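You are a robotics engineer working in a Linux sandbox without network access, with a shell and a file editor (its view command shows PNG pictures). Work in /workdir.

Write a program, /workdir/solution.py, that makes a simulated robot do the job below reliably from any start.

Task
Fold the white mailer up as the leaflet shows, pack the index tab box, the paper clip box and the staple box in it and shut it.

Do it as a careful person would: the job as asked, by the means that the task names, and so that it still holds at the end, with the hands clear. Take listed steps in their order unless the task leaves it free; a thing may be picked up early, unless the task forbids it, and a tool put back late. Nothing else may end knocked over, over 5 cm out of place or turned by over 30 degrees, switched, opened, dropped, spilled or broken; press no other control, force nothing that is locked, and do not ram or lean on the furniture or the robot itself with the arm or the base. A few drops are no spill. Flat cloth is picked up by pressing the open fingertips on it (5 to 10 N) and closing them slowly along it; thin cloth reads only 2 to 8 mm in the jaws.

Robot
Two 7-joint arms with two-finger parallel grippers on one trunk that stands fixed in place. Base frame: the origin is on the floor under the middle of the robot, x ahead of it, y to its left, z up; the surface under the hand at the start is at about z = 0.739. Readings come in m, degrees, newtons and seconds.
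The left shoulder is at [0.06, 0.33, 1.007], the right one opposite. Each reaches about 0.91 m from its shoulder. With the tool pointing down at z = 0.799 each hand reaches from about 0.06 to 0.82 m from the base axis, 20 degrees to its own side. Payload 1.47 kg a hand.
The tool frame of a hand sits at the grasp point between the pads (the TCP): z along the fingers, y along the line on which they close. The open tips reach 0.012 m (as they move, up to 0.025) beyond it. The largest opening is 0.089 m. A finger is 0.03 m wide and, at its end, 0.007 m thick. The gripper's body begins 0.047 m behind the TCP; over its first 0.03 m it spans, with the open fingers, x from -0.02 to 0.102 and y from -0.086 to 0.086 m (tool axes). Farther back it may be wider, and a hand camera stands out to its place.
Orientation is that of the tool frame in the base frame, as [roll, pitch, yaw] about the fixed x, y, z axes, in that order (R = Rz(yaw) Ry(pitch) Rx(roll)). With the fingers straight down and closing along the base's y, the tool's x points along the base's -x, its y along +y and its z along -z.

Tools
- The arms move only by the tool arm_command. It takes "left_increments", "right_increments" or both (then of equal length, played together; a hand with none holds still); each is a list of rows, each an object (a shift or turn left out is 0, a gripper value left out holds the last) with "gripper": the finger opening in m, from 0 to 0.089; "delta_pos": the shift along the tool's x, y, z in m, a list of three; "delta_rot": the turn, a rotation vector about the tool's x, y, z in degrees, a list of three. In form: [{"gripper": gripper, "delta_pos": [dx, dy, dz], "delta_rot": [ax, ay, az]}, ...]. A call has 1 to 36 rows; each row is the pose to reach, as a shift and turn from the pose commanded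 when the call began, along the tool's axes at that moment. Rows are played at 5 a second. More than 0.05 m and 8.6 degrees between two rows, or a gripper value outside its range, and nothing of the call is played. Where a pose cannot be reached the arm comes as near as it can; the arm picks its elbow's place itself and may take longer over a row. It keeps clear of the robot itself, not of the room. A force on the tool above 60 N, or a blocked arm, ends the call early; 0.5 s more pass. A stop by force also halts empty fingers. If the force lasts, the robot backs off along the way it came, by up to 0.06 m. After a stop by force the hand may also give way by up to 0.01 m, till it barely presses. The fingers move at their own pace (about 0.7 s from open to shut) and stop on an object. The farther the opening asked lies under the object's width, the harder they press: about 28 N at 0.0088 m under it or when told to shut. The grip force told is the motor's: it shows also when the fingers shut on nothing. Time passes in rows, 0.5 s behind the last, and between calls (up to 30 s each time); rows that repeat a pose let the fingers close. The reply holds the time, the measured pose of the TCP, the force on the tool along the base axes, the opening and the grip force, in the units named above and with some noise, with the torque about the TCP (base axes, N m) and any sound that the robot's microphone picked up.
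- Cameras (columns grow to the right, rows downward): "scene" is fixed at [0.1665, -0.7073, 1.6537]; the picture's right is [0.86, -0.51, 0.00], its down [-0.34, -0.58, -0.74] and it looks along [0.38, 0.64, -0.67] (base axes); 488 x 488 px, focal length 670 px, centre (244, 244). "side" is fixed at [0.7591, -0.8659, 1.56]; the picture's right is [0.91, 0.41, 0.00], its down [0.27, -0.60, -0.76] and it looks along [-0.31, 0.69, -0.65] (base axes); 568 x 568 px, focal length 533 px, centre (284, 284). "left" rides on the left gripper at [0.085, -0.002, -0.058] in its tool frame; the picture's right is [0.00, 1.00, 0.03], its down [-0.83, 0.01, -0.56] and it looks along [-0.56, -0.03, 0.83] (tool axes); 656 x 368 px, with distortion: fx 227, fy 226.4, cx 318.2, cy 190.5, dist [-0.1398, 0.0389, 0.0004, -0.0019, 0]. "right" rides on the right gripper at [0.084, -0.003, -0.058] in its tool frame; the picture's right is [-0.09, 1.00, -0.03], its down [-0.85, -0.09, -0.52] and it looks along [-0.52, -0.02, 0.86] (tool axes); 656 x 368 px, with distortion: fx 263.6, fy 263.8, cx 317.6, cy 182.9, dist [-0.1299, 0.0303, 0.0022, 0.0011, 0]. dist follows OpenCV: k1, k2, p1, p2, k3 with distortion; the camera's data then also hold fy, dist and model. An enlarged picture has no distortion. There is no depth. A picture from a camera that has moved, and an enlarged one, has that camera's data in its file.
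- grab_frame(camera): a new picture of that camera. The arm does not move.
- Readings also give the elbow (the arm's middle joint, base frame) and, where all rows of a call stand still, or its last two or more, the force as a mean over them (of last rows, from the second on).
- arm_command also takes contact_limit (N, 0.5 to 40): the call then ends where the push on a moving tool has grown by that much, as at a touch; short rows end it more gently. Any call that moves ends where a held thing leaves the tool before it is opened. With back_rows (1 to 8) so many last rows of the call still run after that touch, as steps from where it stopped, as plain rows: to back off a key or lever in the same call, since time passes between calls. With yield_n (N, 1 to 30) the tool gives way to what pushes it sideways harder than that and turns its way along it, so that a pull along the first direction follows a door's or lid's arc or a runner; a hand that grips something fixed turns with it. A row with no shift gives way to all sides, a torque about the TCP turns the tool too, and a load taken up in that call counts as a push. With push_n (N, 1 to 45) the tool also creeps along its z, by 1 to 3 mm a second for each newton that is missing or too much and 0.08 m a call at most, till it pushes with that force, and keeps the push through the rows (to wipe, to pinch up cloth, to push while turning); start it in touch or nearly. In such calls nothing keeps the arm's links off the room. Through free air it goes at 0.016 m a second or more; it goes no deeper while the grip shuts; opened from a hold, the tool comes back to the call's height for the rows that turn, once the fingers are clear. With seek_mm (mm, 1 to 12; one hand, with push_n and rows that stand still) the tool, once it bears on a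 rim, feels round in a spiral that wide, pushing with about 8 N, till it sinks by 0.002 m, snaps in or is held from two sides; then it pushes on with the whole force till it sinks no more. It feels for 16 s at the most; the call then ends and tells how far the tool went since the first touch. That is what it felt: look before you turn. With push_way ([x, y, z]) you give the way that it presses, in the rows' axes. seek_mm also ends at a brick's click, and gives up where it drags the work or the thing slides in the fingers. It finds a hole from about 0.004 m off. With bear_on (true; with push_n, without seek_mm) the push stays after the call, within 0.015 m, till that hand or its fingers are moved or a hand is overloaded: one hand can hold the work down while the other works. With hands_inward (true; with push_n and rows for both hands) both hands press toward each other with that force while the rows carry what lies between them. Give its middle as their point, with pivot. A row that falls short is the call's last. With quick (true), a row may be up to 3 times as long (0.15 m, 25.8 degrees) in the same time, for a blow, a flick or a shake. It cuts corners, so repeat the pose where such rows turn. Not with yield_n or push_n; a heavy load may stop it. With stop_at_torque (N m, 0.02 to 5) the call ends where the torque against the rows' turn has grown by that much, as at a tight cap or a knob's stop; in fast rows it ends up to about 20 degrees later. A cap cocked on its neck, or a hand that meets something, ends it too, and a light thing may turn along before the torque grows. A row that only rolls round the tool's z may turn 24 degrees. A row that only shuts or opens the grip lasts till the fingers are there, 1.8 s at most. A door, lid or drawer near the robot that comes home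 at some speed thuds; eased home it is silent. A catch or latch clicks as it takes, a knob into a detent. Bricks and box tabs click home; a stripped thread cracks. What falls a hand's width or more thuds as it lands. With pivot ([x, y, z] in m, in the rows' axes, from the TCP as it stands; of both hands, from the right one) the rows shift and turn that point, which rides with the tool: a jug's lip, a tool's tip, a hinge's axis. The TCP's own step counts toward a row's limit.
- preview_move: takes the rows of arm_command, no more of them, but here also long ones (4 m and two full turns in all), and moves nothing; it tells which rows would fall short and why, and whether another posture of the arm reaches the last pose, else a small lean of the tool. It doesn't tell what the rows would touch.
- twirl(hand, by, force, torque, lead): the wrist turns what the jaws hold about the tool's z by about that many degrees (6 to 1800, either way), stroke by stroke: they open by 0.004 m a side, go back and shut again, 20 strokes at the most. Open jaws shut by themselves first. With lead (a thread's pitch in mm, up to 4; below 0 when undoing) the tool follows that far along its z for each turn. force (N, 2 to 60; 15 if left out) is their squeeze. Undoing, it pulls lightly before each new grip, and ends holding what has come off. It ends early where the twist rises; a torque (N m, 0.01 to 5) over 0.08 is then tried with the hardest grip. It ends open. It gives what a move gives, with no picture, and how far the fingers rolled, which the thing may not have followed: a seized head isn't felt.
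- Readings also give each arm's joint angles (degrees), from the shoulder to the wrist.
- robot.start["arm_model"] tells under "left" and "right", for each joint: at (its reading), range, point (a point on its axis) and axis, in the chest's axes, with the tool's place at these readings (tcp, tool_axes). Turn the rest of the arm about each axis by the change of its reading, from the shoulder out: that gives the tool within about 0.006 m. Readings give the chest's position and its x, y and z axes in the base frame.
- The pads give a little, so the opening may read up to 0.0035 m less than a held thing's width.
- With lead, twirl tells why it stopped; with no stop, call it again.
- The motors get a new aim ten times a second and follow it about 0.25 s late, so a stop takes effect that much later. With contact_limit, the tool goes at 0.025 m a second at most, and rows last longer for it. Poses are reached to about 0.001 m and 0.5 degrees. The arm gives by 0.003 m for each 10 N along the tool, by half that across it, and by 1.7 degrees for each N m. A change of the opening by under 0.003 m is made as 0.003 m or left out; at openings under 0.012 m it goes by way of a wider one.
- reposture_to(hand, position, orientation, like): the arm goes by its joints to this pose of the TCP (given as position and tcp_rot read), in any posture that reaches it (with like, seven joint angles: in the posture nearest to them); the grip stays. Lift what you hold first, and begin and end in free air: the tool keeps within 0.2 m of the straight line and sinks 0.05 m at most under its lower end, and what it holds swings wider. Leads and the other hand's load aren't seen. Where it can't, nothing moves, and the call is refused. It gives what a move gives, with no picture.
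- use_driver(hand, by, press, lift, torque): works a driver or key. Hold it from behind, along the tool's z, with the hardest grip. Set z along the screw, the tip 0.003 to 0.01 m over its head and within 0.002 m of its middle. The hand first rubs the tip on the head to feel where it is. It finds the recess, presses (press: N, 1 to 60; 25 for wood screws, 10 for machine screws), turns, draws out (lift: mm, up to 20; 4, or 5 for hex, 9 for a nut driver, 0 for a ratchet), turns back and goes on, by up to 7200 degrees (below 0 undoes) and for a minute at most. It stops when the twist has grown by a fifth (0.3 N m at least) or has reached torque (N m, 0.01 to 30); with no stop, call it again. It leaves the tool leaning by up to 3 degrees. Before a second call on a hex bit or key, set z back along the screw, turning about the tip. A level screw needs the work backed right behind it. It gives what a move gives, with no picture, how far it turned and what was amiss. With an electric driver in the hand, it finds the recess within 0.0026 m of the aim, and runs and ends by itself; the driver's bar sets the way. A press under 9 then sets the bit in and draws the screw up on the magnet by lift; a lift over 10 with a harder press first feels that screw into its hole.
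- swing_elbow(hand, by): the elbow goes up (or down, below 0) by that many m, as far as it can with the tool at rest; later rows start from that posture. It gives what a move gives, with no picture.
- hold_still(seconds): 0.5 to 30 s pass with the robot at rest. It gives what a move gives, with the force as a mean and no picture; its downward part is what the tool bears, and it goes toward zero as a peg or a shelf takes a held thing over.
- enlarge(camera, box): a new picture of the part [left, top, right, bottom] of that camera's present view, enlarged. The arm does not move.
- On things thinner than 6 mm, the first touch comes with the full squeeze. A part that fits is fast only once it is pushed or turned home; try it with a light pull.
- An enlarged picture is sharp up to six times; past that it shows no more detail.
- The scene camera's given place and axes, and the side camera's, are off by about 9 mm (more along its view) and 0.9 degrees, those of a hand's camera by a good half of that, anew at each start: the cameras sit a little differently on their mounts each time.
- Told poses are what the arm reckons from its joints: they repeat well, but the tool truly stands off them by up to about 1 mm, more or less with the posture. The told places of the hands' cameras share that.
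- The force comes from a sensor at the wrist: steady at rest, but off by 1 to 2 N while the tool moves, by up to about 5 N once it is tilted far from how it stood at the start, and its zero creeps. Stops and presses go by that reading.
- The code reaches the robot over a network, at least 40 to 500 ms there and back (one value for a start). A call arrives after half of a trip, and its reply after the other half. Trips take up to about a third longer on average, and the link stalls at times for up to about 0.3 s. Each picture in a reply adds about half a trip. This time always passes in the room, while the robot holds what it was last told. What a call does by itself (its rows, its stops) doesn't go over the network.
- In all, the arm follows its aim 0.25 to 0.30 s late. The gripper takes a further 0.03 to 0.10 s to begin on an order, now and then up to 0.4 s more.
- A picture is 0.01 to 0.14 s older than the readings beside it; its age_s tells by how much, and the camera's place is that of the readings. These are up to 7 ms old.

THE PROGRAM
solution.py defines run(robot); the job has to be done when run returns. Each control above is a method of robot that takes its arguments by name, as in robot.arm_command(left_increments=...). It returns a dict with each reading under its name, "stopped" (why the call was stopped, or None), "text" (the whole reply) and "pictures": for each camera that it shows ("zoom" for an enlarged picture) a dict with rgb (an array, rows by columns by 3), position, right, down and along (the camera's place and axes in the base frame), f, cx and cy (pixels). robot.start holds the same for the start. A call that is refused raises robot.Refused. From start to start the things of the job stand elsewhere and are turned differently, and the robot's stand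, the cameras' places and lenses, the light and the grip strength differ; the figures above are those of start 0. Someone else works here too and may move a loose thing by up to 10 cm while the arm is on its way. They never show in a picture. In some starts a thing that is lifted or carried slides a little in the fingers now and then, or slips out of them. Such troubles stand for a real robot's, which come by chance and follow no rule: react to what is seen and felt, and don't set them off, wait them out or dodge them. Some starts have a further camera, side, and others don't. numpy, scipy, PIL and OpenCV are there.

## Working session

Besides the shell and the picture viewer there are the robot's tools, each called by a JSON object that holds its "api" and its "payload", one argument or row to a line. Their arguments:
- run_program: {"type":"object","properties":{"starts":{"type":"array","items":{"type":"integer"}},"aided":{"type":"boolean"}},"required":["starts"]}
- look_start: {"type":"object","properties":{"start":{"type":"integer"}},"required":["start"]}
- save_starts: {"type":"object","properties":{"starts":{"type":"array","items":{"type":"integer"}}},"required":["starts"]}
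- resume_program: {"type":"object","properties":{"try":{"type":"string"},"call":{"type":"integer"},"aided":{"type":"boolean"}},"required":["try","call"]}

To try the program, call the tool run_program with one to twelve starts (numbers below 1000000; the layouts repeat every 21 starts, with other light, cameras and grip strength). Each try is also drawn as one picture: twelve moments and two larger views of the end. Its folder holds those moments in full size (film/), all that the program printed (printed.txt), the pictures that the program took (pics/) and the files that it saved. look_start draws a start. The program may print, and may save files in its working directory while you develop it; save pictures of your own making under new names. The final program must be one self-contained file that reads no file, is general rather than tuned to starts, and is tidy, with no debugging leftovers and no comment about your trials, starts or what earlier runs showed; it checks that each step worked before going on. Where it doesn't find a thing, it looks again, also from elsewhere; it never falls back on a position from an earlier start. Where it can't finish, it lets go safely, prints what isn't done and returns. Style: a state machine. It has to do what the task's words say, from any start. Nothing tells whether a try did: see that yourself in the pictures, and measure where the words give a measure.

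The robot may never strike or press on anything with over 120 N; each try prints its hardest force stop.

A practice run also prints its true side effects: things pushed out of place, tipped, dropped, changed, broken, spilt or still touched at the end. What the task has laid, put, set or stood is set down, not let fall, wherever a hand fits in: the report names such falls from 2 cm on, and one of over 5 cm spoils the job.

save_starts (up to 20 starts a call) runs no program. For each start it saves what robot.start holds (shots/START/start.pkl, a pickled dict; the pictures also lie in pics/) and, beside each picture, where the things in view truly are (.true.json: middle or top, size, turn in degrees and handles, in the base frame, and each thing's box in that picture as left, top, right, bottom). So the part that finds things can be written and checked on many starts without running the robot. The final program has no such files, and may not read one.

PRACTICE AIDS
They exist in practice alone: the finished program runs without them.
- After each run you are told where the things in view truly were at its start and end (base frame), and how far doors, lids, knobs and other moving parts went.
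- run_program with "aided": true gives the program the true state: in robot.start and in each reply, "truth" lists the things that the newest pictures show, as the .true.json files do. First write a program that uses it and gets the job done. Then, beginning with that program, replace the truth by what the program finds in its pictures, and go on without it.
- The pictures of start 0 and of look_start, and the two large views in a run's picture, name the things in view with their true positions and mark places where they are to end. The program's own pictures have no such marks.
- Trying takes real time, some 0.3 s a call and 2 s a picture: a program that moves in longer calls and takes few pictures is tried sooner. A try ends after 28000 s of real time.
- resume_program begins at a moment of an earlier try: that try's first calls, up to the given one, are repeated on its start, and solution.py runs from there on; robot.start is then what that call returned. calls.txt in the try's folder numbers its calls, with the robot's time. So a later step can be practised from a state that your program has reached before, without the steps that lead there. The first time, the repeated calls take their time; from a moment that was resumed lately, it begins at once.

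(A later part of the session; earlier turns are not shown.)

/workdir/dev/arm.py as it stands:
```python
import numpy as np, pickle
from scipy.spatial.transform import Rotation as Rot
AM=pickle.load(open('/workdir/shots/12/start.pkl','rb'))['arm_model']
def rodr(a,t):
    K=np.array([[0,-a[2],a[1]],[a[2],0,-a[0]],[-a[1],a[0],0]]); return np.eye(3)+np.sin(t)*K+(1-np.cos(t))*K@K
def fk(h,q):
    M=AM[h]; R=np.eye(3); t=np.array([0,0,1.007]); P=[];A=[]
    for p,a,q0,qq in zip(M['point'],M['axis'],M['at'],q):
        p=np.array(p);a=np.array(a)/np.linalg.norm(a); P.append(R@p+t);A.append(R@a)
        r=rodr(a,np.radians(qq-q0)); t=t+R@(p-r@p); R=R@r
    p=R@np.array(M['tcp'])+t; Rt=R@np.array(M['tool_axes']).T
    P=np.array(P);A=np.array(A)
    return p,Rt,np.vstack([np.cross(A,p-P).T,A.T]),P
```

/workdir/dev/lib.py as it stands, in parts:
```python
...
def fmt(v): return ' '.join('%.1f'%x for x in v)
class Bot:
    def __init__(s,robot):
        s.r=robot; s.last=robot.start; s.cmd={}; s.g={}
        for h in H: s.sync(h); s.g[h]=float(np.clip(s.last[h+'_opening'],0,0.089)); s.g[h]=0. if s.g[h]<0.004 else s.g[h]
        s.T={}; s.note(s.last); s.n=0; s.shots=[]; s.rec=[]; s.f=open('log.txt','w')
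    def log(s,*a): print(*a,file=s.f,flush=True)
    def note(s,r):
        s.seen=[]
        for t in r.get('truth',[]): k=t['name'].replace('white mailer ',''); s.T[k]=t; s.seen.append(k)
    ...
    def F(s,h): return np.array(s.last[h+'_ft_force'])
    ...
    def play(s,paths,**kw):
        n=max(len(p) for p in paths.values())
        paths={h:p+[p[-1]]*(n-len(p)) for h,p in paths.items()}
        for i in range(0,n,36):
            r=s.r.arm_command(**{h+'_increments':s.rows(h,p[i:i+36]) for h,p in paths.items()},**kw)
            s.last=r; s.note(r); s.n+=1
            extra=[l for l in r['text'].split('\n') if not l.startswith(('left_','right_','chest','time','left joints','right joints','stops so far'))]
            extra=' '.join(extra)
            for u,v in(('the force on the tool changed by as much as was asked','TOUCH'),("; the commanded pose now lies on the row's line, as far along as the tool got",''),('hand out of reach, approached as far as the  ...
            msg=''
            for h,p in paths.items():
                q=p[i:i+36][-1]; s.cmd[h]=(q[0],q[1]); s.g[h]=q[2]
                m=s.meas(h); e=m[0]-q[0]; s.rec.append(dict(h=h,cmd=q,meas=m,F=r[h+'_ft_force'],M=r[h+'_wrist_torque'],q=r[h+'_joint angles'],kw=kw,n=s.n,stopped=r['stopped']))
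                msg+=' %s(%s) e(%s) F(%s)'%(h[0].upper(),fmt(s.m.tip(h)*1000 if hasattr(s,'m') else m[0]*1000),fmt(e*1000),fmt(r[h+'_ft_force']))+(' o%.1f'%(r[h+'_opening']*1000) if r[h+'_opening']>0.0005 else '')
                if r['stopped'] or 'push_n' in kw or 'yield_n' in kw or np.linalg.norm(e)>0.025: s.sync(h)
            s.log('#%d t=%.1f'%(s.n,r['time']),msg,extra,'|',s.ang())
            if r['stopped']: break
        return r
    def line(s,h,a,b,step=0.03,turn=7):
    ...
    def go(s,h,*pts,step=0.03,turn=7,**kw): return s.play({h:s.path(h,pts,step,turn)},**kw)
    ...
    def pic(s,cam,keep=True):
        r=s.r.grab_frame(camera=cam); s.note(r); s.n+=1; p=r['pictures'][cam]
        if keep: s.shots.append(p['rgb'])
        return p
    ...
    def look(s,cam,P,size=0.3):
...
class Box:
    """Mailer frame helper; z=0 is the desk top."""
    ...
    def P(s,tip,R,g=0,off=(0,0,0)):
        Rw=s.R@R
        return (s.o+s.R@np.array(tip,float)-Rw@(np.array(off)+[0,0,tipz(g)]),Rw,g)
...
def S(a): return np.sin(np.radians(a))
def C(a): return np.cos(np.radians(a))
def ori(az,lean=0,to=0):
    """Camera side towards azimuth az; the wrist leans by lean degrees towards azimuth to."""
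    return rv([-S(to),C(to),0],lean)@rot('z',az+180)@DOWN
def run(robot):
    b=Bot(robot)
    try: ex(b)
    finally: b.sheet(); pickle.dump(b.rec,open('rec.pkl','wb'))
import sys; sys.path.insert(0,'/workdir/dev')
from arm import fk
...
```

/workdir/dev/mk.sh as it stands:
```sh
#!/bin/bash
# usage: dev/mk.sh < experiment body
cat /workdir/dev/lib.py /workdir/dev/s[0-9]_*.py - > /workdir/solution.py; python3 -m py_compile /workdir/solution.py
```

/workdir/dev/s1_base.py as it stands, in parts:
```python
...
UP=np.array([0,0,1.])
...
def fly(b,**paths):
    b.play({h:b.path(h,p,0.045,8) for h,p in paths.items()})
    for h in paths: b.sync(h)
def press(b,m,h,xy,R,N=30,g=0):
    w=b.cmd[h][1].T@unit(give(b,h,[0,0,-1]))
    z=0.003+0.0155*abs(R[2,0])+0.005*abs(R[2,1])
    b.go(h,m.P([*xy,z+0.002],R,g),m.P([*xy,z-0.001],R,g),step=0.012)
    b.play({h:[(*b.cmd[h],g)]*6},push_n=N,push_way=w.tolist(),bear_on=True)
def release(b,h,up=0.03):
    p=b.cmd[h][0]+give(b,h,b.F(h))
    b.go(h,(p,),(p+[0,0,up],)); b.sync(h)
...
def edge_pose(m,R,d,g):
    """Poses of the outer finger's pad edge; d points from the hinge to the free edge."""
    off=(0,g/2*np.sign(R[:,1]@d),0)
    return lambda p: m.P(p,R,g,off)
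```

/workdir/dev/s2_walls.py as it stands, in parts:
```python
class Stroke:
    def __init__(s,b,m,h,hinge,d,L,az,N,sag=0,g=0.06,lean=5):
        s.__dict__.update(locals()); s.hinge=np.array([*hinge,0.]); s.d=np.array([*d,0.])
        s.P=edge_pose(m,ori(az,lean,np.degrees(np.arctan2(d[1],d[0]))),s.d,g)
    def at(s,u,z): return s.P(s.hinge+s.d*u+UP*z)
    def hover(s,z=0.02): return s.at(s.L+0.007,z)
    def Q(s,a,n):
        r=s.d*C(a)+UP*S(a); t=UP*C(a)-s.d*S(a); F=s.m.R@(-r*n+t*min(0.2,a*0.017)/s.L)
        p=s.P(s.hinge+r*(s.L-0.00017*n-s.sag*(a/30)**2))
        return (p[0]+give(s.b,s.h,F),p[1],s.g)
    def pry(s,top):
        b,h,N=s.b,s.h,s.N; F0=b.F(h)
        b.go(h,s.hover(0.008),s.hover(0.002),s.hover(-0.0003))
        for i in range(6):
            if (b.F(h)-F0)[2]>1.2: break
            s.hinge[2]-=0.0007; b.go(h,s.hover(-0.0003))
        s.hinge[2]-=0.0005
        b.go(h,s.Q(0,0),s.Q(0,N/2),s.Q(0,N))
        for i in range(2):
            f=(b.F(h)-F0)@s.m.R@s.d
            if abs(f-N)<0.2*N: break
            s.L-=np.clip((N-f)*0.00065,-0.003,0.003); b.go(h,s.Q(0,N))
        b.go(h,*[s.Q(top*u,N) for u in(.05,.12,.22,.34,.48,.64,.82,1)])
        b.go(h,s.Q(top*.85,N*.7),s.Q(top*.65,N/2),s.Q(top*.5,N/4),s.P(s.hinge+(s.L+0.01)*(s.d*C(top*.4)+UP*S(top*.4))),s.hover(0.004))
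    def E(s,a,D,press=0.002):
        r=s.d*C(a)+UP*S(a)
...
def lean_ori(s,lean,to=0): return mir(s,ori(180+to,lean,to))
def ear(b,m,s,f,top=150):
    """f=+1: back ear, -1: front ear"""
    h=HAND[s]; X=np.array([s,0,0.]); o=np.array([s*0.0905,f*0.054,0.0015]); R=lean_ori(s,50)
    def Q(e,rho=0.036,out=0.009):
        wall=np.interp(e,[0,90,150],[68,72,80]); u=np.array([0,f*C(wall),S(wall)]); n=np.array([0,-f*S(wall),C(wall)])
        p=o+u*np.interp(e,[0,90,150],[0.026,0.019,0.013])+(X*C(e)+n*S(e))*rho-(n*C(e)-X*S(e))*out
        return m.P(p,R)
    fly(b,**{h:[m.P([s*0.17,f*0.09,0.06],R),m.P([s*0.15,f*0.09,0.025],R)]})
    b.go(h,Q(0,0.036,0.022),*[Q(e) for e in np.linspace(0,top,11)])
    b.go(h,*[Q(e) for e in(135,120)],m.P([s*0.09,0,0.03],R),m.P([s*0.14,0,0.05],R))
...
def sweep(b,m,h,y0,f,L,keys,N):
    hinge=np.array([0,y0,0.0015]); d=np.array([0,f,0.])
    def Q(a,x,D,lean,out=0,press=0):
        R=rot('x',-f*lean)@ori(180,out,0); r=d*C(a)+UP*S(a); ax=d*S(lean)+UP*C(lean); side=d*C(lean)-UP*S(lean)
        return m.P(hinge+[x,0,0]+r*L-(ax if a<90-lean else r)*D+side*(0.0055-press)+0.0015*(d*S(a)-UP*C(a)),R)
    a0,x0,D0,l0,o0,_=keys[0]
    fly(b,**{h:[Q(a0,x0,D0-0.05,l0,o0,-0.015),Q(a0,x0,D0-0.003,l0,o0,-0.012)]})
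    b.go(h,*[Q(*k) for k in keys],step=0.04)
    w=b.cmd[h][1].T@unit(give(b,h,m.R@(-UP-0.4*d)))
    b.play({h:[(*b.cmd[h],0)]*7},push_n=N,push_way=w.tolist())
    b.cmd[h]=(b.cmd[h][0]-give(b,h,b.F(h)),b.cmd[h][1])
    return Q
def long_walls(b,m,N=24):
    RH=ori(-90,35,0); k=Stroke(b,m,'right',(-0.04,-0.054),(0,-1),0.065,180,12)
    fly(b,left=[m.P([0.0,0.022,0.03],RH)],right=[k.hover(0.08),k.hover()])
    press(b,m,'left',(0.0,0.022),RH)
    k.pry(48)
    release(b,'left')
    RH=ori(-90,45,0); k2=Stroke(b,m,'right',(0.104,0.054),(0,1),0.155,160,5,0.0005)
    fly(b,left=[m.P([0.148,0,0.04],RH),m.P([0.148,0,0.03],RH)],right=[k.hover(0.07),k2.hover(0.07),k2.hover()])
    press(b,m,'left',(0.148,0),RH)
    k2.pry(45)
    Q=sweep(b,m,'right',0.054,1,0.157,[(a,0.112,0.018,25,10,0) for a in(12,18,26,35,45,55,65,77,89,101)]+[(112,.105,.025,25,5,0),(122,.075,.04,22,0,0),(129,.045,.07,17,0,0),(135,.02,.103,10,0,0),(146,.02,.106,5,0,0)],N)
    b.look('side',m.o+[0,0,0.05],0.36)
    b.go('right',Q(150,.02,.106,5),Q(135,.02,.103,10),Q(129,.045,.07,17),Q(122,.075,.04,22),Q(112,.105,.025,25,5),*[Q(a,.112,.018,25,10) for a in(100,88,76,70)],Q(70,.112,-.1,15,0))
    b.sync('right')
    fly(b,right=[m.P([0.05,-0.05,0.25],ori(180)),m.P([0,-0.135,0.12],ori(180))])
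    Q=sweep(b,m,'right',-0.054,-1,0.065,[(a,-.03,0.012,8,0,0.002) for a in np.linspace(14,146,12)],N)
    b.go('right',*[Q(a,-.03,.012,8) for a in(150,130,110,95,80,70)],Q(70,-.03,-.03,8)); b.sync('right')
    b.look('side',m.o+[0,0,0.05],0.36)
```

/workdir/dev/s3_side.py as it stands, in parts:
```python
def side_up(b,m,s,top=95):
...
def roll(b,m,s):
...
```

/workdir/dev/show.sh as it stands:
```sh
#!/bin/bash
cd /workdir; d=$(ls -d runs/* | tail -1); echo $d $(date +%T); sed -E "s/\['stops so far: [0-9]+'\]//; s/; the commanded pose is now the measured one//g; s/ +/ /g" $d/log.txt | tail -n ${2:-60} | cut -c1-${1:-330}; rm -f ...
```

{"api": "resume_program", "payload": {
  "try": "019_start16",
  "call": 5,
  "aided": true
}}

```text
start 16: the program ran to its end; ended at 69 s after 29 calls; force stops 1, the hardest at 93 N; side effects: starter box right inner is still touched; picture: runs/028_start16/film.png
truly, at the start (base frame, m): white mailer middle [0.547, 0.064, 0.747], turned 75.0 degrees; index tab box middle [0.861, -0.062, 0.754], turned -39.0 degrees; white mailer inside top [0.543, 0.065, 0.749], turned 75.0 degrees; paper clip box middle [0.587, 0.354, 0.754], turned 56.0 degrees; staple box middle [0.793, -0.363, 0.754], turned -168.0 degrees; white mailer right outer wall middle [0.58, 0.185, 0.747], turned to -0.0 degrees (shut 90.0, open 0.0); white mailer right wall top middle [0.59, 0.22, 0.747], turned to 0.0 degrees (shut 90.0, open 0.0); white mailer right back ear middle [0.495, 0.196, 0.747], turned to 0.0 degrees (shut 90.0, open 0.0); white mailer right inner wall middle [0.599, 0.254, 0.747], turned to 0.0 degrees (shut 90.0, open 0.0); white mailer right front ear middle [0.659, 0.151, 0.747], turned to -0.0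 degrees (shut 90.0, open 0.0); white mailer right lid wing middle [0.409, 0.211, 0.747], turned to 0.0 degrees (shut 90.0, open 0.0); white mailer back wall middle [0.463, 0.087, 0.747], turned to -0.0 degrees (shut 90.0, open 0.0); white mailer front wall middle [0.63, 0.041, 0.747], turned to 0.0 degrees (shut 90.0, open 0.0); white mailer left inner wall middle [0.495, -0.126, 0.747], turned to 0.0 degrees (shut 90.0, open 0.0); white mailer lid middle [0.381, 0.109, 0.747], turned to -0.0 degrees (shut 90.0, open 0.0); white mailer left wall top middle [0.504, -0.092, 0.747], turned to 0.0 degrees (shut 90.0, open 0.0)
truly, at the end (base frame, m): white mailer middle [0.521, -0.059, 0.747], turned 89.0 degrees; index tab box middle [0.861, -0.062, 0.754], turned -39.0 degrees; white mailer inside top [0.517, -0.059, 0.749], turned 89.0 degrees; paper clip box middle [0.587, 0.354, 0.754], turned 56.0 degrees; staple box middle [0.793, -0.363, 0.754], turned -168.0 degrees; white mailer right inner wall middle [0.524, 0.138, 0.747], turned to 0.0 degrees (shut 90.0, open 0.0); white mailer right wall top middle [0.523, 0.102, 0.747], turned to -0.1 degrees (shut 90.0, open 0.0); white mailer right outer wall middle [0.523, 0.067, 0.747], turned to 0.0 degrees (shut 90.0, open 0.0); white mailer front wall middle [0.605, -0.061, 0.757], turned to 18.0 degrees (shut 90.0, open 0.0); white mailer right front ear middle [0.606, 0.053, 0.757], turned to 0.6 degrees (shut 90.0, open 0.0); white mailer right back ear middle [0.439, 0.056, 0.757], turned to 0.8 degrees (shut 90.0, open 0.0); white mailer left front ear middle [0.602, -0.174, 0.757], turned to 0.7 degrees (shut 90.0, open 0.0); white mailer right lid wing middle [0.402, 0.048, 0.82], turned to 0.1 degrees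 (shut 90.0, open 0.0); white mailer left outer wall middle [0.519, -0.185, 0.747], turned to 0.2 degrees (shut 90.0, open 0.0); white mailer back wall middle [0.436, -0.058, 0.757], turned to 18.3 degrees (shut 90.0, open 0.0); white mailer lid middle [0.401, -0.058, 0.82], turned to 66.8 degrees (shut 90.0, open 0.0)
truly, parts that move: white mailer right outer wall turns from 90 (shut) to 0 (open) degrees: -0 at the start, -8.5 to 0.5 on the way, 0 at the end; white mailer right wall top turns from 90 (shut) to 0 (open) degrees: 0 at the start, -0.3 to 6 on the way, -0.1 at the end; white mailer right back ear turns from 90 (shut) to 0 (open) degrees: 0 at the start, -1.5 to 0.8 on the way, 0.8 at the end; white mailer right inner wall turns from 90 (shut) to 0 (open) degrees: 0 at the start, 0 to 0.6 on the way, 0 at the end; white mailer right front ear turns from 90 (shut) to 0 (open) degrees: -0 at the start, -0 to 1.3 on the way, 0.6 at the end; white mailer right lid wing turns from 90 (shut) to 0 (open) degrees: 0 at the start, -10.7 to 4.4 on the way, 0.1 at the end; white mailer back wall turns from 90 (shut) to 0 (open) degrees: -0 at the start, -0 to 37.6 on the way, 18.3 at the end; white mailer front wall turns from 90 (shut) to 0 (open) degrees: 0 at the start, 0 to 45.8 on the way, 18 at the end
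```

```bash
cd /workdir; dev/show.sh 260 30
```

```text
runs/028_start16 17:19:42
#2 t=19.9 L(0.1 21.6 30.8) e(0.4 0.1 0.8) F(0.0 0.2 0.0) R(-40.3 -95.6 23.0) e(-0.6 -0.2 0.4) F(0.2 0.3 0.2) o60.0 | 
#3 t=21.2 L(-0.3 21.7 5.3) e(0.3 -0.3 0.4) F(-0.4 0.6 1.5) | 
#4 t=23.1 L(-0.2 21.7 3.8) e(-0.2 0.1 -1.3) F(0.4 -2.0 32.8) | 
#5 t=24.4 R(-40.1 -96.1 2.8) e(-0.1 -0.2 0.5) F(-0.1 -0.2 1.7) o60.0 | 
#6 t=25.7 R(-40.0 -86.9 2.6) e(6.6 -2.2 2.9) F(12.5 0.0 0.4) o62.4 | 
#7 t=28.0 R(-40.7 -65.1 48.8) e(6.3 -1.7 6.7) F(10.4 0.1 5.5) o62.4 | fw=46
#8 t=29.7 R(-39.4 -96.5 7.0) e(0.4 0.5 0.9) F(0.1 0.3 0.4) o60.0 | fw=20
#9 t=31.0 L(-1.6 22.9 31.8) e(-6.7 4.1 -21.1) F(-0.1 0.3 -0.1) | fw=20
#10 t=34.1 L(147.3 0.1 30.7) e(-0.1 -0.6 0.7) F(0.2 0.3 -0.1) R(94.0 187.8 23.1) e(0.2 0.2 0.6) F(0.4 0.1 0.3) o60.0 | fw=20
#11 t=35.4 L(148.2 -0.9 6.2) e(0.9 0.1 0.7) F(-0.6 0.3 2.7) | fw=20
#12 t=37.3 L(148.2 -0.9 6.0) e(0.6 0.3 0.4) F(-2.8 0.2 33.2) | fw=20
#13 t=38.6 R(94.1 188.1 3.2) e(-0.3 0.4 1.0) F(-0.5 -0.8 3.1) o60.0 | fw=20
#14 t=39.9 R(94.2 182.0 3.2) e(-5.2 1.1 0.2) F(-6.9 -0.5 4.2) o61.5 | fw=20
#15 t=40.8 R(94.2 182.1 3.2) e(-4.2 1.1 0.3) F(-5.5 0.1 2.4) o61.2 | fw=20
#16 t=43.1 R(94.3 137.8 110.8) e(-5.3 1.9 0.4) F(-6.4 -0.4 3.7) o61.2 | bw=34 fw=20 l=15 rlw=4
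#17 t=45.8 R(94.2 189.5 6.5) e(-0.4 0.6 0.5) F(-0.2 -0.2 0.6) o60.0 | bw=4 fw=20 l=-2
#18 t=47.7 R(111.2 222.5 13.7) e(-5.4 -0.2 2.3) F(-9.2 -5.3 7.2) o6.0 | bw=3 fw=20 l=5 rlw=-11
#19 t=51.2 R(98.2 -2.3 107.2) e(15.8 77.4 74.7) F(0.2 5.0 1.0) stopped in row 14 (right hand): the held thing left the tool | bw=38 fw=19 l=87 rbe=-2 rfe=1 rlw=1 row=-7 rwt=5 tf=2
#20 t=53.4 R(90.3 -4.7 77.0) e(2.1 -7.9 -30.3) F(2.0 9.9 3.5) | bw=15 fw=19 l=116 rbe=-1 rfe=1 rlw=1 row=-8 rwt=6 tf=1
 pic 0 bw=15 fw=19 l=116 rbe=-1 rfe=1 rlw=1 row=-8 rwt=6 tf=1
#23 t=55.3 R(48.6 12.6 47.1) e(128.3 -67.7 -196.0) F(1.1 -0.4 0.7) stopped in row 5 (left hand): the force on the tool passed its limit at 93 N (the readings are from after the stop) | bw=17 fw=18 llw=-1 l=117 rbe=1 tf=2
#24 t=58.6 R(0.7 -133.5 120.9) e(-1.6 0.7 0.9) F(0.2 0.0 0.0) | bw=18 fw=18 lfe=1 l=67 rbe=1
#25 t=60.9 R(-30.1 -133.1 3.1) e(-0.2 -0.2 -1.3) F(0.1 0.1 0.0) | bw=18 fw=18 lfe=1 rbe=1
#26 t=64.0 R(-29.4 -14.4 32.1) e(0.0 0.6 0.2) F(0.1 0.1 0.0) | bw=18 fw=18 lfe=1 l=67 rbe=1
#27 t=66.1 R(-31.7 4.5 2.7) e(-19.2 -1.1 -29.2) F(2.4 -0.6 7.9) | bw=18 fw=18 lfe=1 l=67 rbe=1
#28 t=68.6 R(-30.8 -87.6 89.1) e(0.5 -0.7 -1.9) F(0.1 0.2 -0.4) | bw=18 fw=18 lfe=1 l=67 rbe=1
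 pic 1 bw=18 fw=18 lfe=1 l=67 rbe=1
```

View /tmp/m.png

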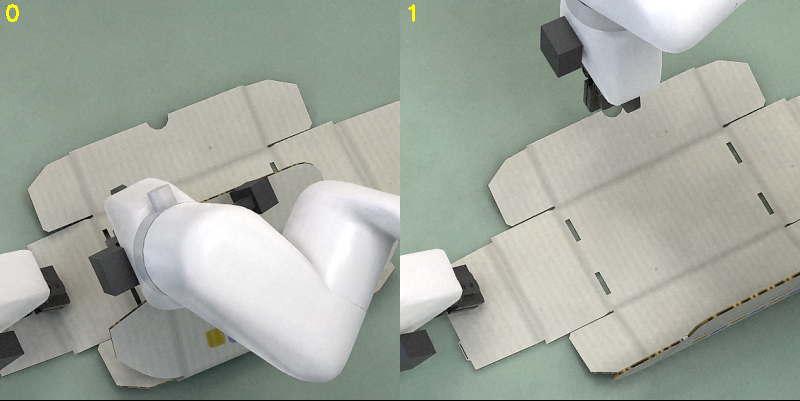

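```bash
cd /workdir; python3 - <<'EOF'
s=open('dev/lib.py').read()
s=s.replace("            if r['stopped']: break\n","            if r['stopped'] and 'contact_limit' not in kw: raise Stop()\n            if r['stopped']: break\n")
s=s.replace("class Bot:","class Stop(Exception): pass\nclass Bot:")
s=s.replace("    try: ex(b)\n","    try: ex(b)\n    except Stop: b.look('scene',b.m.o,0.4); b.look('side',b.m.o,0.4)\n")
open('dev/lib.py','w').write(s)
s=open('dev/s2_walls.py').read()
s=s.replace("""        b.go(h,*[s.Q(top*u,N) for u in(.05,.12,.22,.34,.48,.64,.82,1)])
        b.go(h,s.Q(top*.85,N*.7),s.Q(top*.65,N/2),s.Q(top*.5,N/4),s.P(s.hinge+(s.L+0.01)*(s.d*C(top*.4)+UP*S(top*.4))),s.hover(0.004))
""","""        b.go(h,*[s.Q(top*u,N*min(1,1.25-top*u/60)) for u in(.05,.12,.22,.34,.48,.64,.82,1)])
        b.go(h,s.Q(top*.85,N*.4),s.Q(top*.65,N/4),s.Q(top*.5,0),s.at(s.L+0.008,s.L*S(top*.45)),s.at(s.L+0.008,s.L*S(top*.45)+0.03))
""")
s=s.replace("""    fly(b,**{h:[Q(a0,x0,D0-0.05,l0,o0,-0.015),Q(a0,x0,D0-0.003,l0,o0,-0.012)]})""","""    q=Q(a0,x0,D0-0.06,l0,o0,-0.015)
    fly(b,**{h:[(q[0],q[1],b.g[h]),q,Q(a0,x0,D0-0.003,l0,o0,-0.012)]})""")
s=s.replace("160,5,0.0005","160,4.5,0")
open('dev/s2_walls.py','w').write(s)
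EOF
dev/mk.sh <<'EOF'
def ex(b):
    b.pic('scene',False); m=Box(b); b.g['right']=b.g['left']=0.06
    long_walls(b,m)
EOF
```

```text
(no output)
```

{"api": "resume_program", "payload": {
  "try": "019_start16",
  "call": 5,
  "aided": true
}}

```text
start 16: the program ran to its end; ended at 76 s after 30 calls; force stops 0; side effects: starter box right side is still touched; starter box right roll is still touched; picture: runs/029_start16/film.png
truly, at the start (base frame, m): white mailer middle [0.547, 0.064, 0.747], turned 75.0 degrees; index tab box middle [0.861, -0.062, 0.754], turned -39.0 degrees; white mailer inside top [0.543, 0.065, 0.749], turned 75.0 degrees; paper clip box middle [0.587, 0.354, 0.754], turned 56.0 degrees; staple box middle [0.793, -0.363, 0.754], turned -168.0 degrees; white mailer right outer wall middle [0.58, 0.185, 0.747], turned to -0.0 degrees (shut 90.0, open 0.0); white mailer right wall top middle [0.59, 0.22, 0.747], turned to 0.0 degrees (shut 90.0, open 0.0); white mailer right back ear middle [0.495, 0.196, 0.747], turned to 0.0 degrees (shut 90.0, open 0.0); white mailer right inner wall middle [0.599, 0.254, 0.747], turned to 0.0 degrees (shut 90.0, open 0.0); white mailer right front ear middle [0.659, 0.151, 0.747], turned to -0.0 degrees (shut 90.0, open 0.0); white mailer right lid wing middle [0.409, 0.211, 0.747], turned to 0.0 degrees (shut 90.0, open 0.0); white mailer back wall middle [0.463, 0.087, 0.747], turned to -0.0 degrees (shut 90.0, open 0.0); white mailer front wall middle [0.63, 0.041, 0.747], turned to 0.0 degrees (shut 90.0, open 0.0); white mailer left inner wall middle [0.495, -0.126, 0.747], turned to 0.0 degrees (shut 90.0, open 0.0); white mailer lid middle [0.381, 0.109,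 0.747], turned to -0.0 degrees (shut 90.0, open 0.0); white mailer left wall top middle [0.504, -0.092, 0.747], turned to 0.0 degrees (shut 90.0, open 0.0)
truly, at the end (base frame, m): white mailer middle [0.535, -0.001, 0.747], turned 88.0 degrees; index tab box middle [0.861, -0.062, 0.754], turned -39.0 degrees; white mailer inside top [0.531, 0.0, 0.749], turned 88.0 degrees; paper clip box middle [0.587, 0.354, 0.754], turned 56.0 degrees; staple box middle [0.793, -0.363, 0.754], turned -168.0 degrees; white mailer right wall top middle [0.542, 0.161, 0.747], turned to -0.1 degrees (shut 90.0, open 0.0); white mailer right inner wall middle [0.543, 0.196, 0.747], turned to 0.3 degrees (shut 90.0, open 0.0); white mailer right outer wall middle [0.54, 0.125, 0.747], turned to -0.0 degrees (shut 90.0, open 0.0); white mailer right front ear middle [0.604, 0.11, 0.777], turned to -10.2 degrees (shut 90.0, open 0.0); white mailer front wall middle [0.595, -0.003, 0.779], turned to 79.3 degrees (shut 90.0, open 0.0); white mailer right back ear middle [0.455, 0.117, 0.747], turned to 0.1 degrees (shut 90.0, open 0.0); white mailer left front ear middle [0.595, -0.117, 0.777], turned to -10.2 degrees (shut 90.0, open 0.0); white mailer left outer wall middle [0.53, -0.127, 0.747], turned to 0.0 degrees (shut 90.0, open 0.0); white mailer right lid wing middle [0.368, 0.112, 0.747], turned to 0.0 degrees (shut 90.0, open 0.0); white mailer back wall middle [0.449, 0.003, 0.747], turned to -0.0 degrees (shut 90.0, open 0.0); white mailer left wall top middle [0.529, -0.162, 0.747], turned to -0.0 degrees (shut 90.0, open 0.0)
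truly, parts that move: white mailer right outer wall turns from 90 (shut) to 0 (open) degrees: -0 at the start, -0 to -0 on the way, -0 at the end; white mailer right wall top turns from 90 (shut) to 0 (open) degrees: 0 at the start, -0.1 to 0 on the way, -0.1 at the end; white mailer right back ear turns from 90 (shut) to 0 (open) degrees: 0 at the start, 0 to 0.1 on the way, 0.1 at the end; white mailer right inner wall turns from 90 (shut) to 0 (open) degrees: 0 at the start, 0 to 0.3 on the way, 0.3 at the end; white mailer right front ear turns from 90 (shut) to 0 (open) degrees: -0 at the start, -26.5 to -0 on the way, -10.2 at the end; white mailer right lid wing turns from 90 (shut) to 0 (open) degrees: 0 at the start, 0 to 0 on the way, 0 at the end; white mailer back wall turns from 90 (shut) to 0 (open) degrees: -0 at the start, -0 to -0 on the way, -0 at the end; white mailer front wall turns from 90 (shut) to 0 (open) degrees: 0 at the start, 0 to 148.6 on the way, 79.3 at the end
```

```bash
cd /workdir; dev/show.sh 260 24
```

```text
runs/029_start16 17:21:31
#6 t=25.7 R(-40.0 -86.9 2.6) e(6.6 -2.2 2.9) F(12.5 0.0 0.4) o62.4 | 
#7 t=28.0 R(-40.5 -66.1 50.0) e(2.9 -1.3 2.8) F(6.7 0.1 2.2) o61.5 | fw=47
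#8 t=29.9 R(-40.0 -96.9 56.1) e(-0.2 -0.1 0.0) F(0.1 0.1 0.4) o60.0 | fw=20
#9 t=31.2 L(-2.4 22.4 31.5) e(-6.9 3.5 -21.4) F(-0.1 0.2 -0.2) | fw=20
#10 t=34.9 L(148.1 -0.3 30.5) e(0.1 0.1 0.6) F(0.2 0.3 -0.1) R(95.3 188.0 23.9) e(0.0 1.5 1.4) F(0.0 0.1 0.1) o60.0 | fw=20
#11 t=36.2 L(148.4 -0.2 6.0) e(0.3 0.5 0.4) F(0.0 0.4 2.7) | fw=20
#12 t=38.1 L(148.5 -0.1 6.0) e(-0.1 0.7 0.2) F(-2.7 1.0 35.0) | fw=20
#13 t=39.4 R(92.9 187.7 3.5) e(0.1 -0.9 1.3) F(0.0 -0.4 2.0) o60.0 | fw=20
#14 t=40.7 R(93.4 181.3 3.3) e(-4.2 0.2 0.5) F(-6.3 -1.4 4.6) o61.2 | fw=20
#15 t=41.6 R(93.4 181.4 3.4) e(-3.2 0.1 0.6) F(-5.4 0.3 2.6) o61.2 | fw=20
#16 t=42.5 R(93.5 180.9 4.0) e(-2.2 0.2 1.2) F(-3.2 -0.1 2.9) o60.9 | fw=20
#17 t=45.6 R(92.7 134.9 112.4) e(-0.2 -0.7 -0.1) F(0.1 0.3 0.1) o60.0 | fw=20
#18 t=47.5 R(92.9 190.9 85.1) e(-0.3 -0.9 -1.1) F(0.0 0.1 0.0) o60.0 | fw=20
#19 t=50.4 R(111.9 217.1 11.3) e(0.3 -0.1 -0.4) F(0.5 0.2 1.1) | fw=20
#20 t=54.9 R(20.6 18.2 30.5) e(-0.1 0.4 -0.3) F(0.1 0.2 0.2) | fw=20
#21 t=57.1 R(9.5 15.7 2.6) e(1.9 -10.8 -28.2) F(-6.9 0.2 18.3) | fw=20
 pic 0 fw=20
#24 t=62.0 R(112.5 139.6 243.1) e(0.7 0.6 -0.6) F(0.2 0.1 0.4) | fw=20
#25 t=65.3 R(0.4 -135.3 119.4) e(0.3 0.5 -0.6) F(0.3 0.0 0.1) | fw=20
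#26 t=68.0 R(-30.6 -133.0 3.4) e(-0.4 -0.6 -1.0) F(0.0 0.1 0.0) | fw=20
#27 t=71.1 R(-30.8 -18.8 36.6) e(4.1 -1.1 4.7) F(4.7 -2.0 4.5) | fw=138 lfe=-3 rfe=-3
#28 t=73.2 R(-30.8 -12.5 27.7) e(-2.6 -1.0 -4.1) F(8.5 -1.4 16.7) | fw=149 lfe=-26 rfe=-26
#29 t=75.5 R(-29.4 -87.6 85.4) e(0.9 0.9 -5.7) F(0.1 0.2 -0.7) | fw=79 lfe=-10 rfe=-10
 pic 1 fw=79 lfe=-10 rfe=-10
```

View /tmp/m.png

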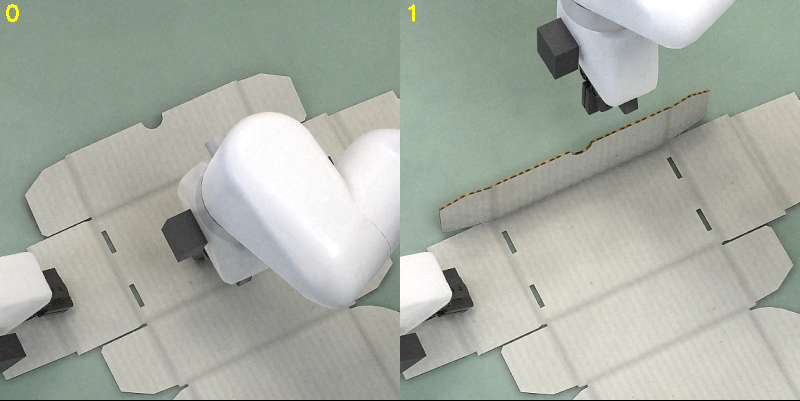

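```bash
cd /workdir
python3 - <<'EOF'
s=open('dev/s2_walls.py').read()
s=s.replace("g=0.06,lean=5):","g=0.06,lean=4.2):")
s=s.replace("s.P=edge_pose(m,ori(az,lean,np.degrees(np.arctan2(d[1],d[0]))),s.d,g)","s.P=edge_pose(m,ori(az,lean,az+90*np.sign(C(az)*d[1]-S(az)*d[0])),s.d,g)")
s=s.replace("160,4.5,0","160,5,0,0.08,3")
s=s.replace("""        b.go(h,s.Q(top*.85""","""        if np.linalg.norm(b.F(h)-F0)<0.8: raise Stop()
        b.go(h,s.Q(top*.85""")
open('dev/s2_walls.py','w').write(s)
EOF
dev/mk.sh <<'EOF'
def ex(b):
    b.pic('scene',False); m=Box(b); b.g['right']=b.g['left']=0.06
    long_walls(b,m)
EOF
```

```text
(no output)
```

{"api": "resume_program", "payload": {
  "try": "019_start16",
  "call": 5,
  "aided": true
}}

```text
start 16: the program ran to its end; ended at 74 s after 30 calls; force stops 0; side effects: starter box right side is still touched; starter box right roll is still touched; picture: runs/030_start16/film.png
truly, at the start (base frame, m): white mailer middle [0.547, 0.064, 0.747], turned 75.0 degrees; index tab box middle [0.861, -0.062, 0.754], turned -39.0 degrees; white mailer inside top [0.543, 0.065, 0.749], turned 75.0 degrees; paper clip box middle [0.587, 0.354, 0.754], turned 56.0 degrees; staple box middle [0.793, -0.363, 0.754], turned -168.0 degrees; white mailer right outer wall middle [0.58, 0.185, 0.747], turned to -0.0 degrees (shut 90.0, open 0.0); white mailer right wall top middle [0.59, 0.22, 0.747], turned to 0.0 degrees (shut 90.0, open 0.0); white mailer right back ear middle [0.495, 0.196, 0.747], turned to 0.0 degrees (shut 90.0, open 0.0); white mailer right inner wall middle [0.599, 0.254, 0.747], turned to 0.0 degrees (shut 90.0, open 0.0); white mailer right front ear middle [0.659, 0.151, 0.747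], turned to -0.0 degrees (shut 90.0, open 0.0); white mailer right lid wing middle [0.409, 0.211, 0.747], turned to 0.0 degrees (shut 90.0, open 0.0); white mailer back wall middle [0.463, 0.087, 0.747], turned to -0.0 degrees (shut 90.0, open 0.0); white mailer front wall middle [0.63, 0.041, 0.747], turned to 0.0 degrees (shut 90.0, open 0.0); white mailer left inner wall middle [0.495, -0.126, 0.747], turned to 0.0 degrees (shut 90.0, open 0.0); white mailer lid middle [0.381, 0.109, 0.747], turned to -0.0 degrees (shut 90.0, open 0.0); white mailer left wall top middle [0.504, -0.092, 0.747], turned to 0.0 degrees (shut 90.0, open 0.0)
truly, at the end (base frame, m): white mailer middle [0.536, 0.0, 0.747], turned 88.0 degrees; index tab box middle [0.861, -0.062, 0.754], turned -39.0 degrees; white mailer inside top [0.532, 0.0, 0.749], turned 88.0 degrees; paper clip box middle [0.587, 0.354, 0.754], turned 56.0 degrees; staple box middle [0.793, -0.363, 0.754], turned -168.0 degrees; white mailer right wall top middle [0.542, 0.161, 0.747], turned to -0.1 degrees (shut 90.0, open 0.0); white mailer right inner wall middle [0.544, 0.196, 0.747], turned to 0.3 degrees (shut 90.0, open 0.0); white mailer right outer wall middle [0.541, 0.125, 0.747], turned to -0.0 degrees (shut 90.0, open 0.0); white mailer right front ear middle [0.604, 0.11, 0.777], turned to -10.4 degrees (shut 90.0, open 0.0); white mailer right back ear middle [0.476, 0.115, 0.777], turned to -11.1 degrees (shut 90.0, open 0.0); white mailer front wall middle [0.596, -0.003, 0.779], turned to 79.4 degrees (shut 90.0, open 0.0); white mailer left front ear middle [0.596, -0.116, 0.777], turned to -10.4 degrees (shut 90.0, open 0.0); white mailer right lid wing middle [0.47, 0.108, 0.863], turned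 to 1.5 degrees (shut 90.0, open 0.0); white mailer lid middle [0.466, 0.002, 0.863], turned to 6.5 degrees (shut 90.0, open 0.0); white mailer left outer wall middle [0.531, -0.126, 0.747], turned to 0.0 degrees (shut 90.0, open 0.0); white mailer back wall middle [0.476, 0.002, 0.779], turned to 79.1 degrees (shut 90.0, open 0.0)
truly, parts that move: white mailer right outer wall turns from 90 (shut) to 0 (open) degrees: -0 at the start, -0 to -0 on the way, -0 at the end; white mailer right wall top turns from 90 (shut) to 0 (open) degrees: 0 at the start, -0.1 to 0 on the way, -0.1 at the end; white mailer right back ear turns from 90 (shut) to 0 (open) degrees: 0 at the start, -28.6 to 0.1 on the way, -11.1 at the end; white mailer right inner wall turns from 90 (shut) to 0 (open) degrees: 0 at the start, 0 to 0.3 on the way, 0.3 at the end; white mailer right front ear turns from 90 (shut) to 0 (open) degrees: -0 at the start, -26.8 to 0.8 on the way, -10.4 at the end; white mailer right lid wing turns from 90 (shut) to 0 (open) degrees: 0 at the start, 0 to 4.9 on the way, 1.5 at the end; white mailer back wall turns from 90 (shut) to 0 (open) degrees: -0 at the start, -0 to 148.9 on the way, 79.1 at the end; white mailer front wall turns from 90 (shut) to 0 (open) degrees: 0 at the start, 0 to 148.8 on the way, 79.4 at the end
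```

```bash
cd /workdir; dev/show.sh 260 20
```

```text
runs/030_start16 17:27:35
#10 t=33.8 L(148.1 -0.2 30.4) e(0.1 0.1 0.4) F(0.0 0.2 -0.1) R(89.8 177.9 22.1) e(0.5 -0.5 -0.1) F(0.3 0.3 0.2) o80.1 | fw=20
#11 t=35.1 L(148.3 -0.1 6.3) e(0.1 0.4 0.6) F(-1.4 0.8 2.9) | fw=20
#12 t=37.0 L(148.4 0.0 6.2) e(-0.3 0.6 0.4) F(-4.0 0.5 35.5) | fw=20
#13 t=38.3 R(90.4 178.9 2.1) e(-0.4 0.1 0.2) F(-0.3 0.7 1.3) o80.1 | fw=20
#14 t=39.2 R(90.2 178.7 2.1) e(-0.2 -0.2 0.8) F(0.2 0.1 3.5) o80.4 | fw=20
#15 t=40.5 R(90.5 171.7 2.0) e(-4.5 0.7 -0.2) F(-6.3 -1.2 4.0) o81.6 | fw=20
#16 t=41.4 R(90.5 171.8 2.0) e(-3.7 0.7 -0.1) F(-5.6 0.3 2.6) o81.3 | fw=20
#17 t=43.7 R(90.1 128.2 110.2) e(-3.5 0.3 -0.8) F(-3.7 0.3 1.3) o80.8 | bw=35 fw=20 l=12 rlw=5
#18 t=45.6 R(90.3 180.7 84.9) e(-0.4 -0.1 -0.0) F(0.1 0.1 0.2) o80.1 | bw=9 fw=20
#19 t=48.7 R(112.2 217.7 11.3) e(-0.3 0.2 -0.4) F(0.5 -0.3 0.7) | bw=9 fw=20
#20 t=53.0 R(21.3 18.8 35.8) e(-0.6 1.1 5.0) F(-2.5 0.9 9.9) | bw=140 fw=20 lbe=-5 l=7 rbe=-5 rfe=1 rlw=1
#21 t=55.1 R(21.1 13.4 29.0) e(4.2 0.5 -1.8) F(0.3 6.3 18.7) | bw=148 fw=20 lbe=-26 l=7 rbe=-26 rfe=1 rlw=1
 pic 0 bw=149 fw=20 lbe=-29 l=7 rbe=-29 rfe=1 rlw=1
#24 t=60.5 R(117.4 135.6 242.3) e(5.3 5.8 -1.3) F(0.0 0.0 0.1) | bw=79 fw=20 l=6 rbe=-11 rfe=1 rlw=2
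#25 t=63.8 R(1.1 -134.6 120.5) e(-0.3 1.0 0.5) F(0.2 0.0 -0.1) | bw=79 fw=20 l=6 rbe=-11 rfe=1 rlw=2
#26 t=66.5 R(-32.0 -134.1 3.2) e(0.6 -2.0 -1.2) F(-0.1 0.2 -0.1) | bw=79 fw=20 rbe=-11 rfe=1 rlw=2
#27 t=69.7 R(-31.2 -18.5 36.9) e(3.8 -1.3 5.0) F(5.7 -0.2 3.7) | bw=79 fw=138 lbe=-11 lfe=-3 l=6 rbe=-11 rfe=-4
#28 t=71.8 R(-31.2 -12.0 28.3) e(-3.0 -1.2 -3.5) F(9.2 -0.7 16.2) | bw=79 fw=149 lbe=-11 lfe=-27 l=6 rbe=-11 rfe=-27
#29 t=74.2 R(-29.9 -87.8 85.6) e(1.1 0.2 -5.5) F(0.1 0.1 -0.1) | bw=79 fw=79 lfe=-10 l=6 rbe=-11 rfe=-10 rlw=2
 pic 1 bw=79 fw=79 lfe=-10 l=6 rbe=-11 rfe=-10 rlw=2
```

View /tmp/m.png

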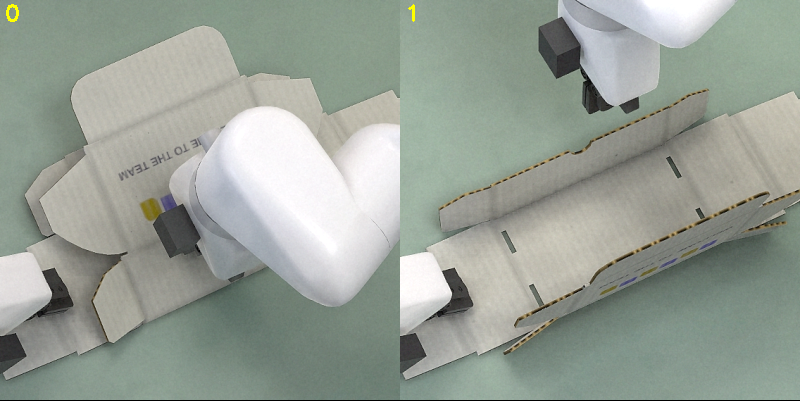

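```bash
cd /workdir
python3 - <<'EOF'
s=open('dev/s2_walls.py').read()
s=s.replace("[68,72,80]","[79,81,84]").replace("[0.026,0.019,0.013]","[0.026,0.018,0.014]")
s=s.replace("m.P([s*0.17,f*0.09,0.06],R),m.P([s*0.15,f*0.09,0.025],R)]","m.P([s*0.175,f*0.04,0.05],R),m.P([s*0.175,f*0.09,0.04],R),m.P([s*0.15,f*0.092,0.025],R)]")
s=s.replace("b.go(h,Q(0,0.036,0.022),*[Q(e) for e in np.linspace(0,top,11)])","b.go(h,Q(-12,0.036,0.022),*[Q(e) for e in np.linspace(-12,top,12)],Q(top))")
open('dev/s2_walls.py','w').write(s)
EOF
dev/mk.sh <<'EOF'
def ex(b):
    b.pic('scene',False); m=Box(b)
    fly(b,right=[m.P([-0.19,-0.08,0.13],ori(-90)),m.P([-0.19,-0.04,0.1],lean_ori(-1,40))])
    ear(b,m,-1,-1,160); ear(b,m,-1,1,160)
    R=lean_ori(-1,50); fly(b,right=[m.P([-0.135,0,0.03],R)]); press(b,m,'right',(-0.135,0),R,20)
    release(b,'left'); fly(b,left=[m.P([0.19,0,0.08],lean_ori(1,50))])
    ear(b,m,1,-1,160); ear(b,m,1,1,160)
    b.look('side',m.o,0.3)
    fly(b,left=[m.P([0.2,-0.02,0.1],lean_ori(1,30))])
    side_up(b,m,1); roll(b,m,1)
EOF
```

```text
(no output)
```

{"api": "resume_program", "payload": {
  "try": "030_start16",
  "call": 35,
  "aided": true
}}

```text
start 16: the program ran to its end; ended at 156 s after 48 calls; force stops 0; side effects: starter box right front ear is still touched; starter box left side is still touched; picture: runs/031_start16/film.png
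truly, at the start (base frame, m): white mailer middle [0.547, 0.064, 0.747], turned 75.0 degrees; index tab box middle [0.861, -0.062, 0.754], turned -39.0 degrees; white mailer inside top [0.543, 0.065, 0.749], turned 75.0 degrees; paper clip box middle [0.587, 0.354, 0.754], turned 56.0 degrees; staple box middle [0.793, -0.363, 0.754], turned -168.0 degrees; white mailer right outer wall middle [0.58, 0.185, 0.747], turned to -0.0 degrees (shut 90.0, open 0.0); white mailer right wall top middle [0.59, 0.22, 0.747], turned to 0.0 degrees (shut 90.0, open 0.0); white mailer right back ear middle [0.495, 0.196, 0.747], turned to 0.0 degrees (shut 90.0, open 0.0); white mailer right inner wall middle [0.599, 0.254, 0.747], turned to 0.0 degrees (shut 90.0, open 0.0); white mailer right front ear middle [0.659, 0.151, 0.747], turned to -0.0 degrees (shut 90.0, open 0.0); white mailer right lid wing middle [0.409, 0.211, 0.747], turned to 0.0 degrees (shut 90.0, open 0.0); white mailer back wall middle [0.463, 0.087, 0.747], turned to -0.0 degrees (shut 90.0, open 0.0); white mailer front wall middle [0.63, 0.041, 0.747], turned to 0.0 degrees (shut 90.0, open 0.0); white mailer left inner wall middle [0.495, -0.126, 0.747], turned to 0.0 degrees (shut 90.0, open 0.0); white mailer lid middle [0.381, 0.109, 0.747], turned to -0.0 degrees (shut 90.0, open 0.0); white mailer left wall top middle [0.504, -0.092, 0.747], turned to 0.0 degrees (shut 90.0, open 0.0)
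truly, at the end (base frame, m): white mailer middle [0.53, -0.001, 0.747], turned 89.0 degrees; index tab box middle [0.861, -0.062, 0.754], turned -39.0 degrees; white mailer inside top [0.526, -0.001, 0.749], turned 89.0 degrees; paper clip box middle [0.587, 0.354, 0.754], turned 56.0 degrees; staple box middle [0.793, -0.363, 0.754], turned -168.0 degrees; white mailer left wall top middle [0.527, -0.162, 0.747], turned to 0.9 degrees (shut 90.0, open 0.0); white mailer right front ear middle [0.574, 0.089, 0.785], turned to 89.8 degrees (shut 90.0, open 0.0); white mailer left outer wall middle [0.528, -0.127, 0.747], turned to -0.0 degrees (shut 90.0, open 0.0); white mailer left inner wall middle [0.527, -0.198, 0.748], turned to 1.0 degrees (shut 90.0, open 0.0); white mailer right back ear middle [0.494, 0.097, 0.782], turned to 73.6 degrees (shut 90.0, open 0.0); white mailer right outer wall middle [0.532, 0.125, 0.747], turned to 0.0 degrees (shut 90.0, open 0.0); white mailer left back ear middle [0.491, -0.097, 0.782], turned to 73.8 degrees (shut 90.0, open 0.0); white mailer left front ear middle [0.571, -0.094, 0.785], turned to 82.1 degrees (shut 90.0, open 0.0); white mailer right wall top middle [0.532, 0.161, 0.748], turned to 2.7 degrees (shut 90.0, open 0.0); white mailer right lid wing middle [0.461, 0.106, 0.863], turned to 1.5 degrees (shut 90.0, open 0.0); white mailer front wall middle [0.595, -0.002, 0.777], turned to 68.8 degrees (shut 90.0, open 0.0)
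truly, parts that move: white mailer right outer wall turns from 90 (shut) to 0 (open) degrees: -0 at the start, -0.4 to 1.6 on the way, 0 at the end; white mailer right wall top turns from 90 (shut) to 0 (open) degrees: 0 at the start, -0.1 to 18.6 on the way, 2.7 at the end; white mailer right back ear turns from 90 (shut) to 0 (open) degrees: 0 at the start, -28.6 to 140.6 on the way, 73.6 at the end; white mailer right inner wall turns from 90 (shut) to 0 (open) degrees: 0 at the start, 0 to 21.6 on the way, 3.9 at the end; white mailer right front ear turns from 90 (shut) to 0 (open) degrees: -0 at the start, -26.8 to 157.6 on the way, 89.8 at the end; white mailer right lid wing turns from 90 (shut) to 0 (open) degrees: 0 at the start, 0 to 4.9 on the way, 1.5 at the end; white mailer back wall turns from 90 (shut) to 0 (open) degrees: -0 at the start, -0 to 148.9 on the way, 79 at the end; white mailer front wall turns from 90 (shut) to 0 (open) degrees: 0 at the start, 0 to 148.8 on the way, 68.8 at the end
```

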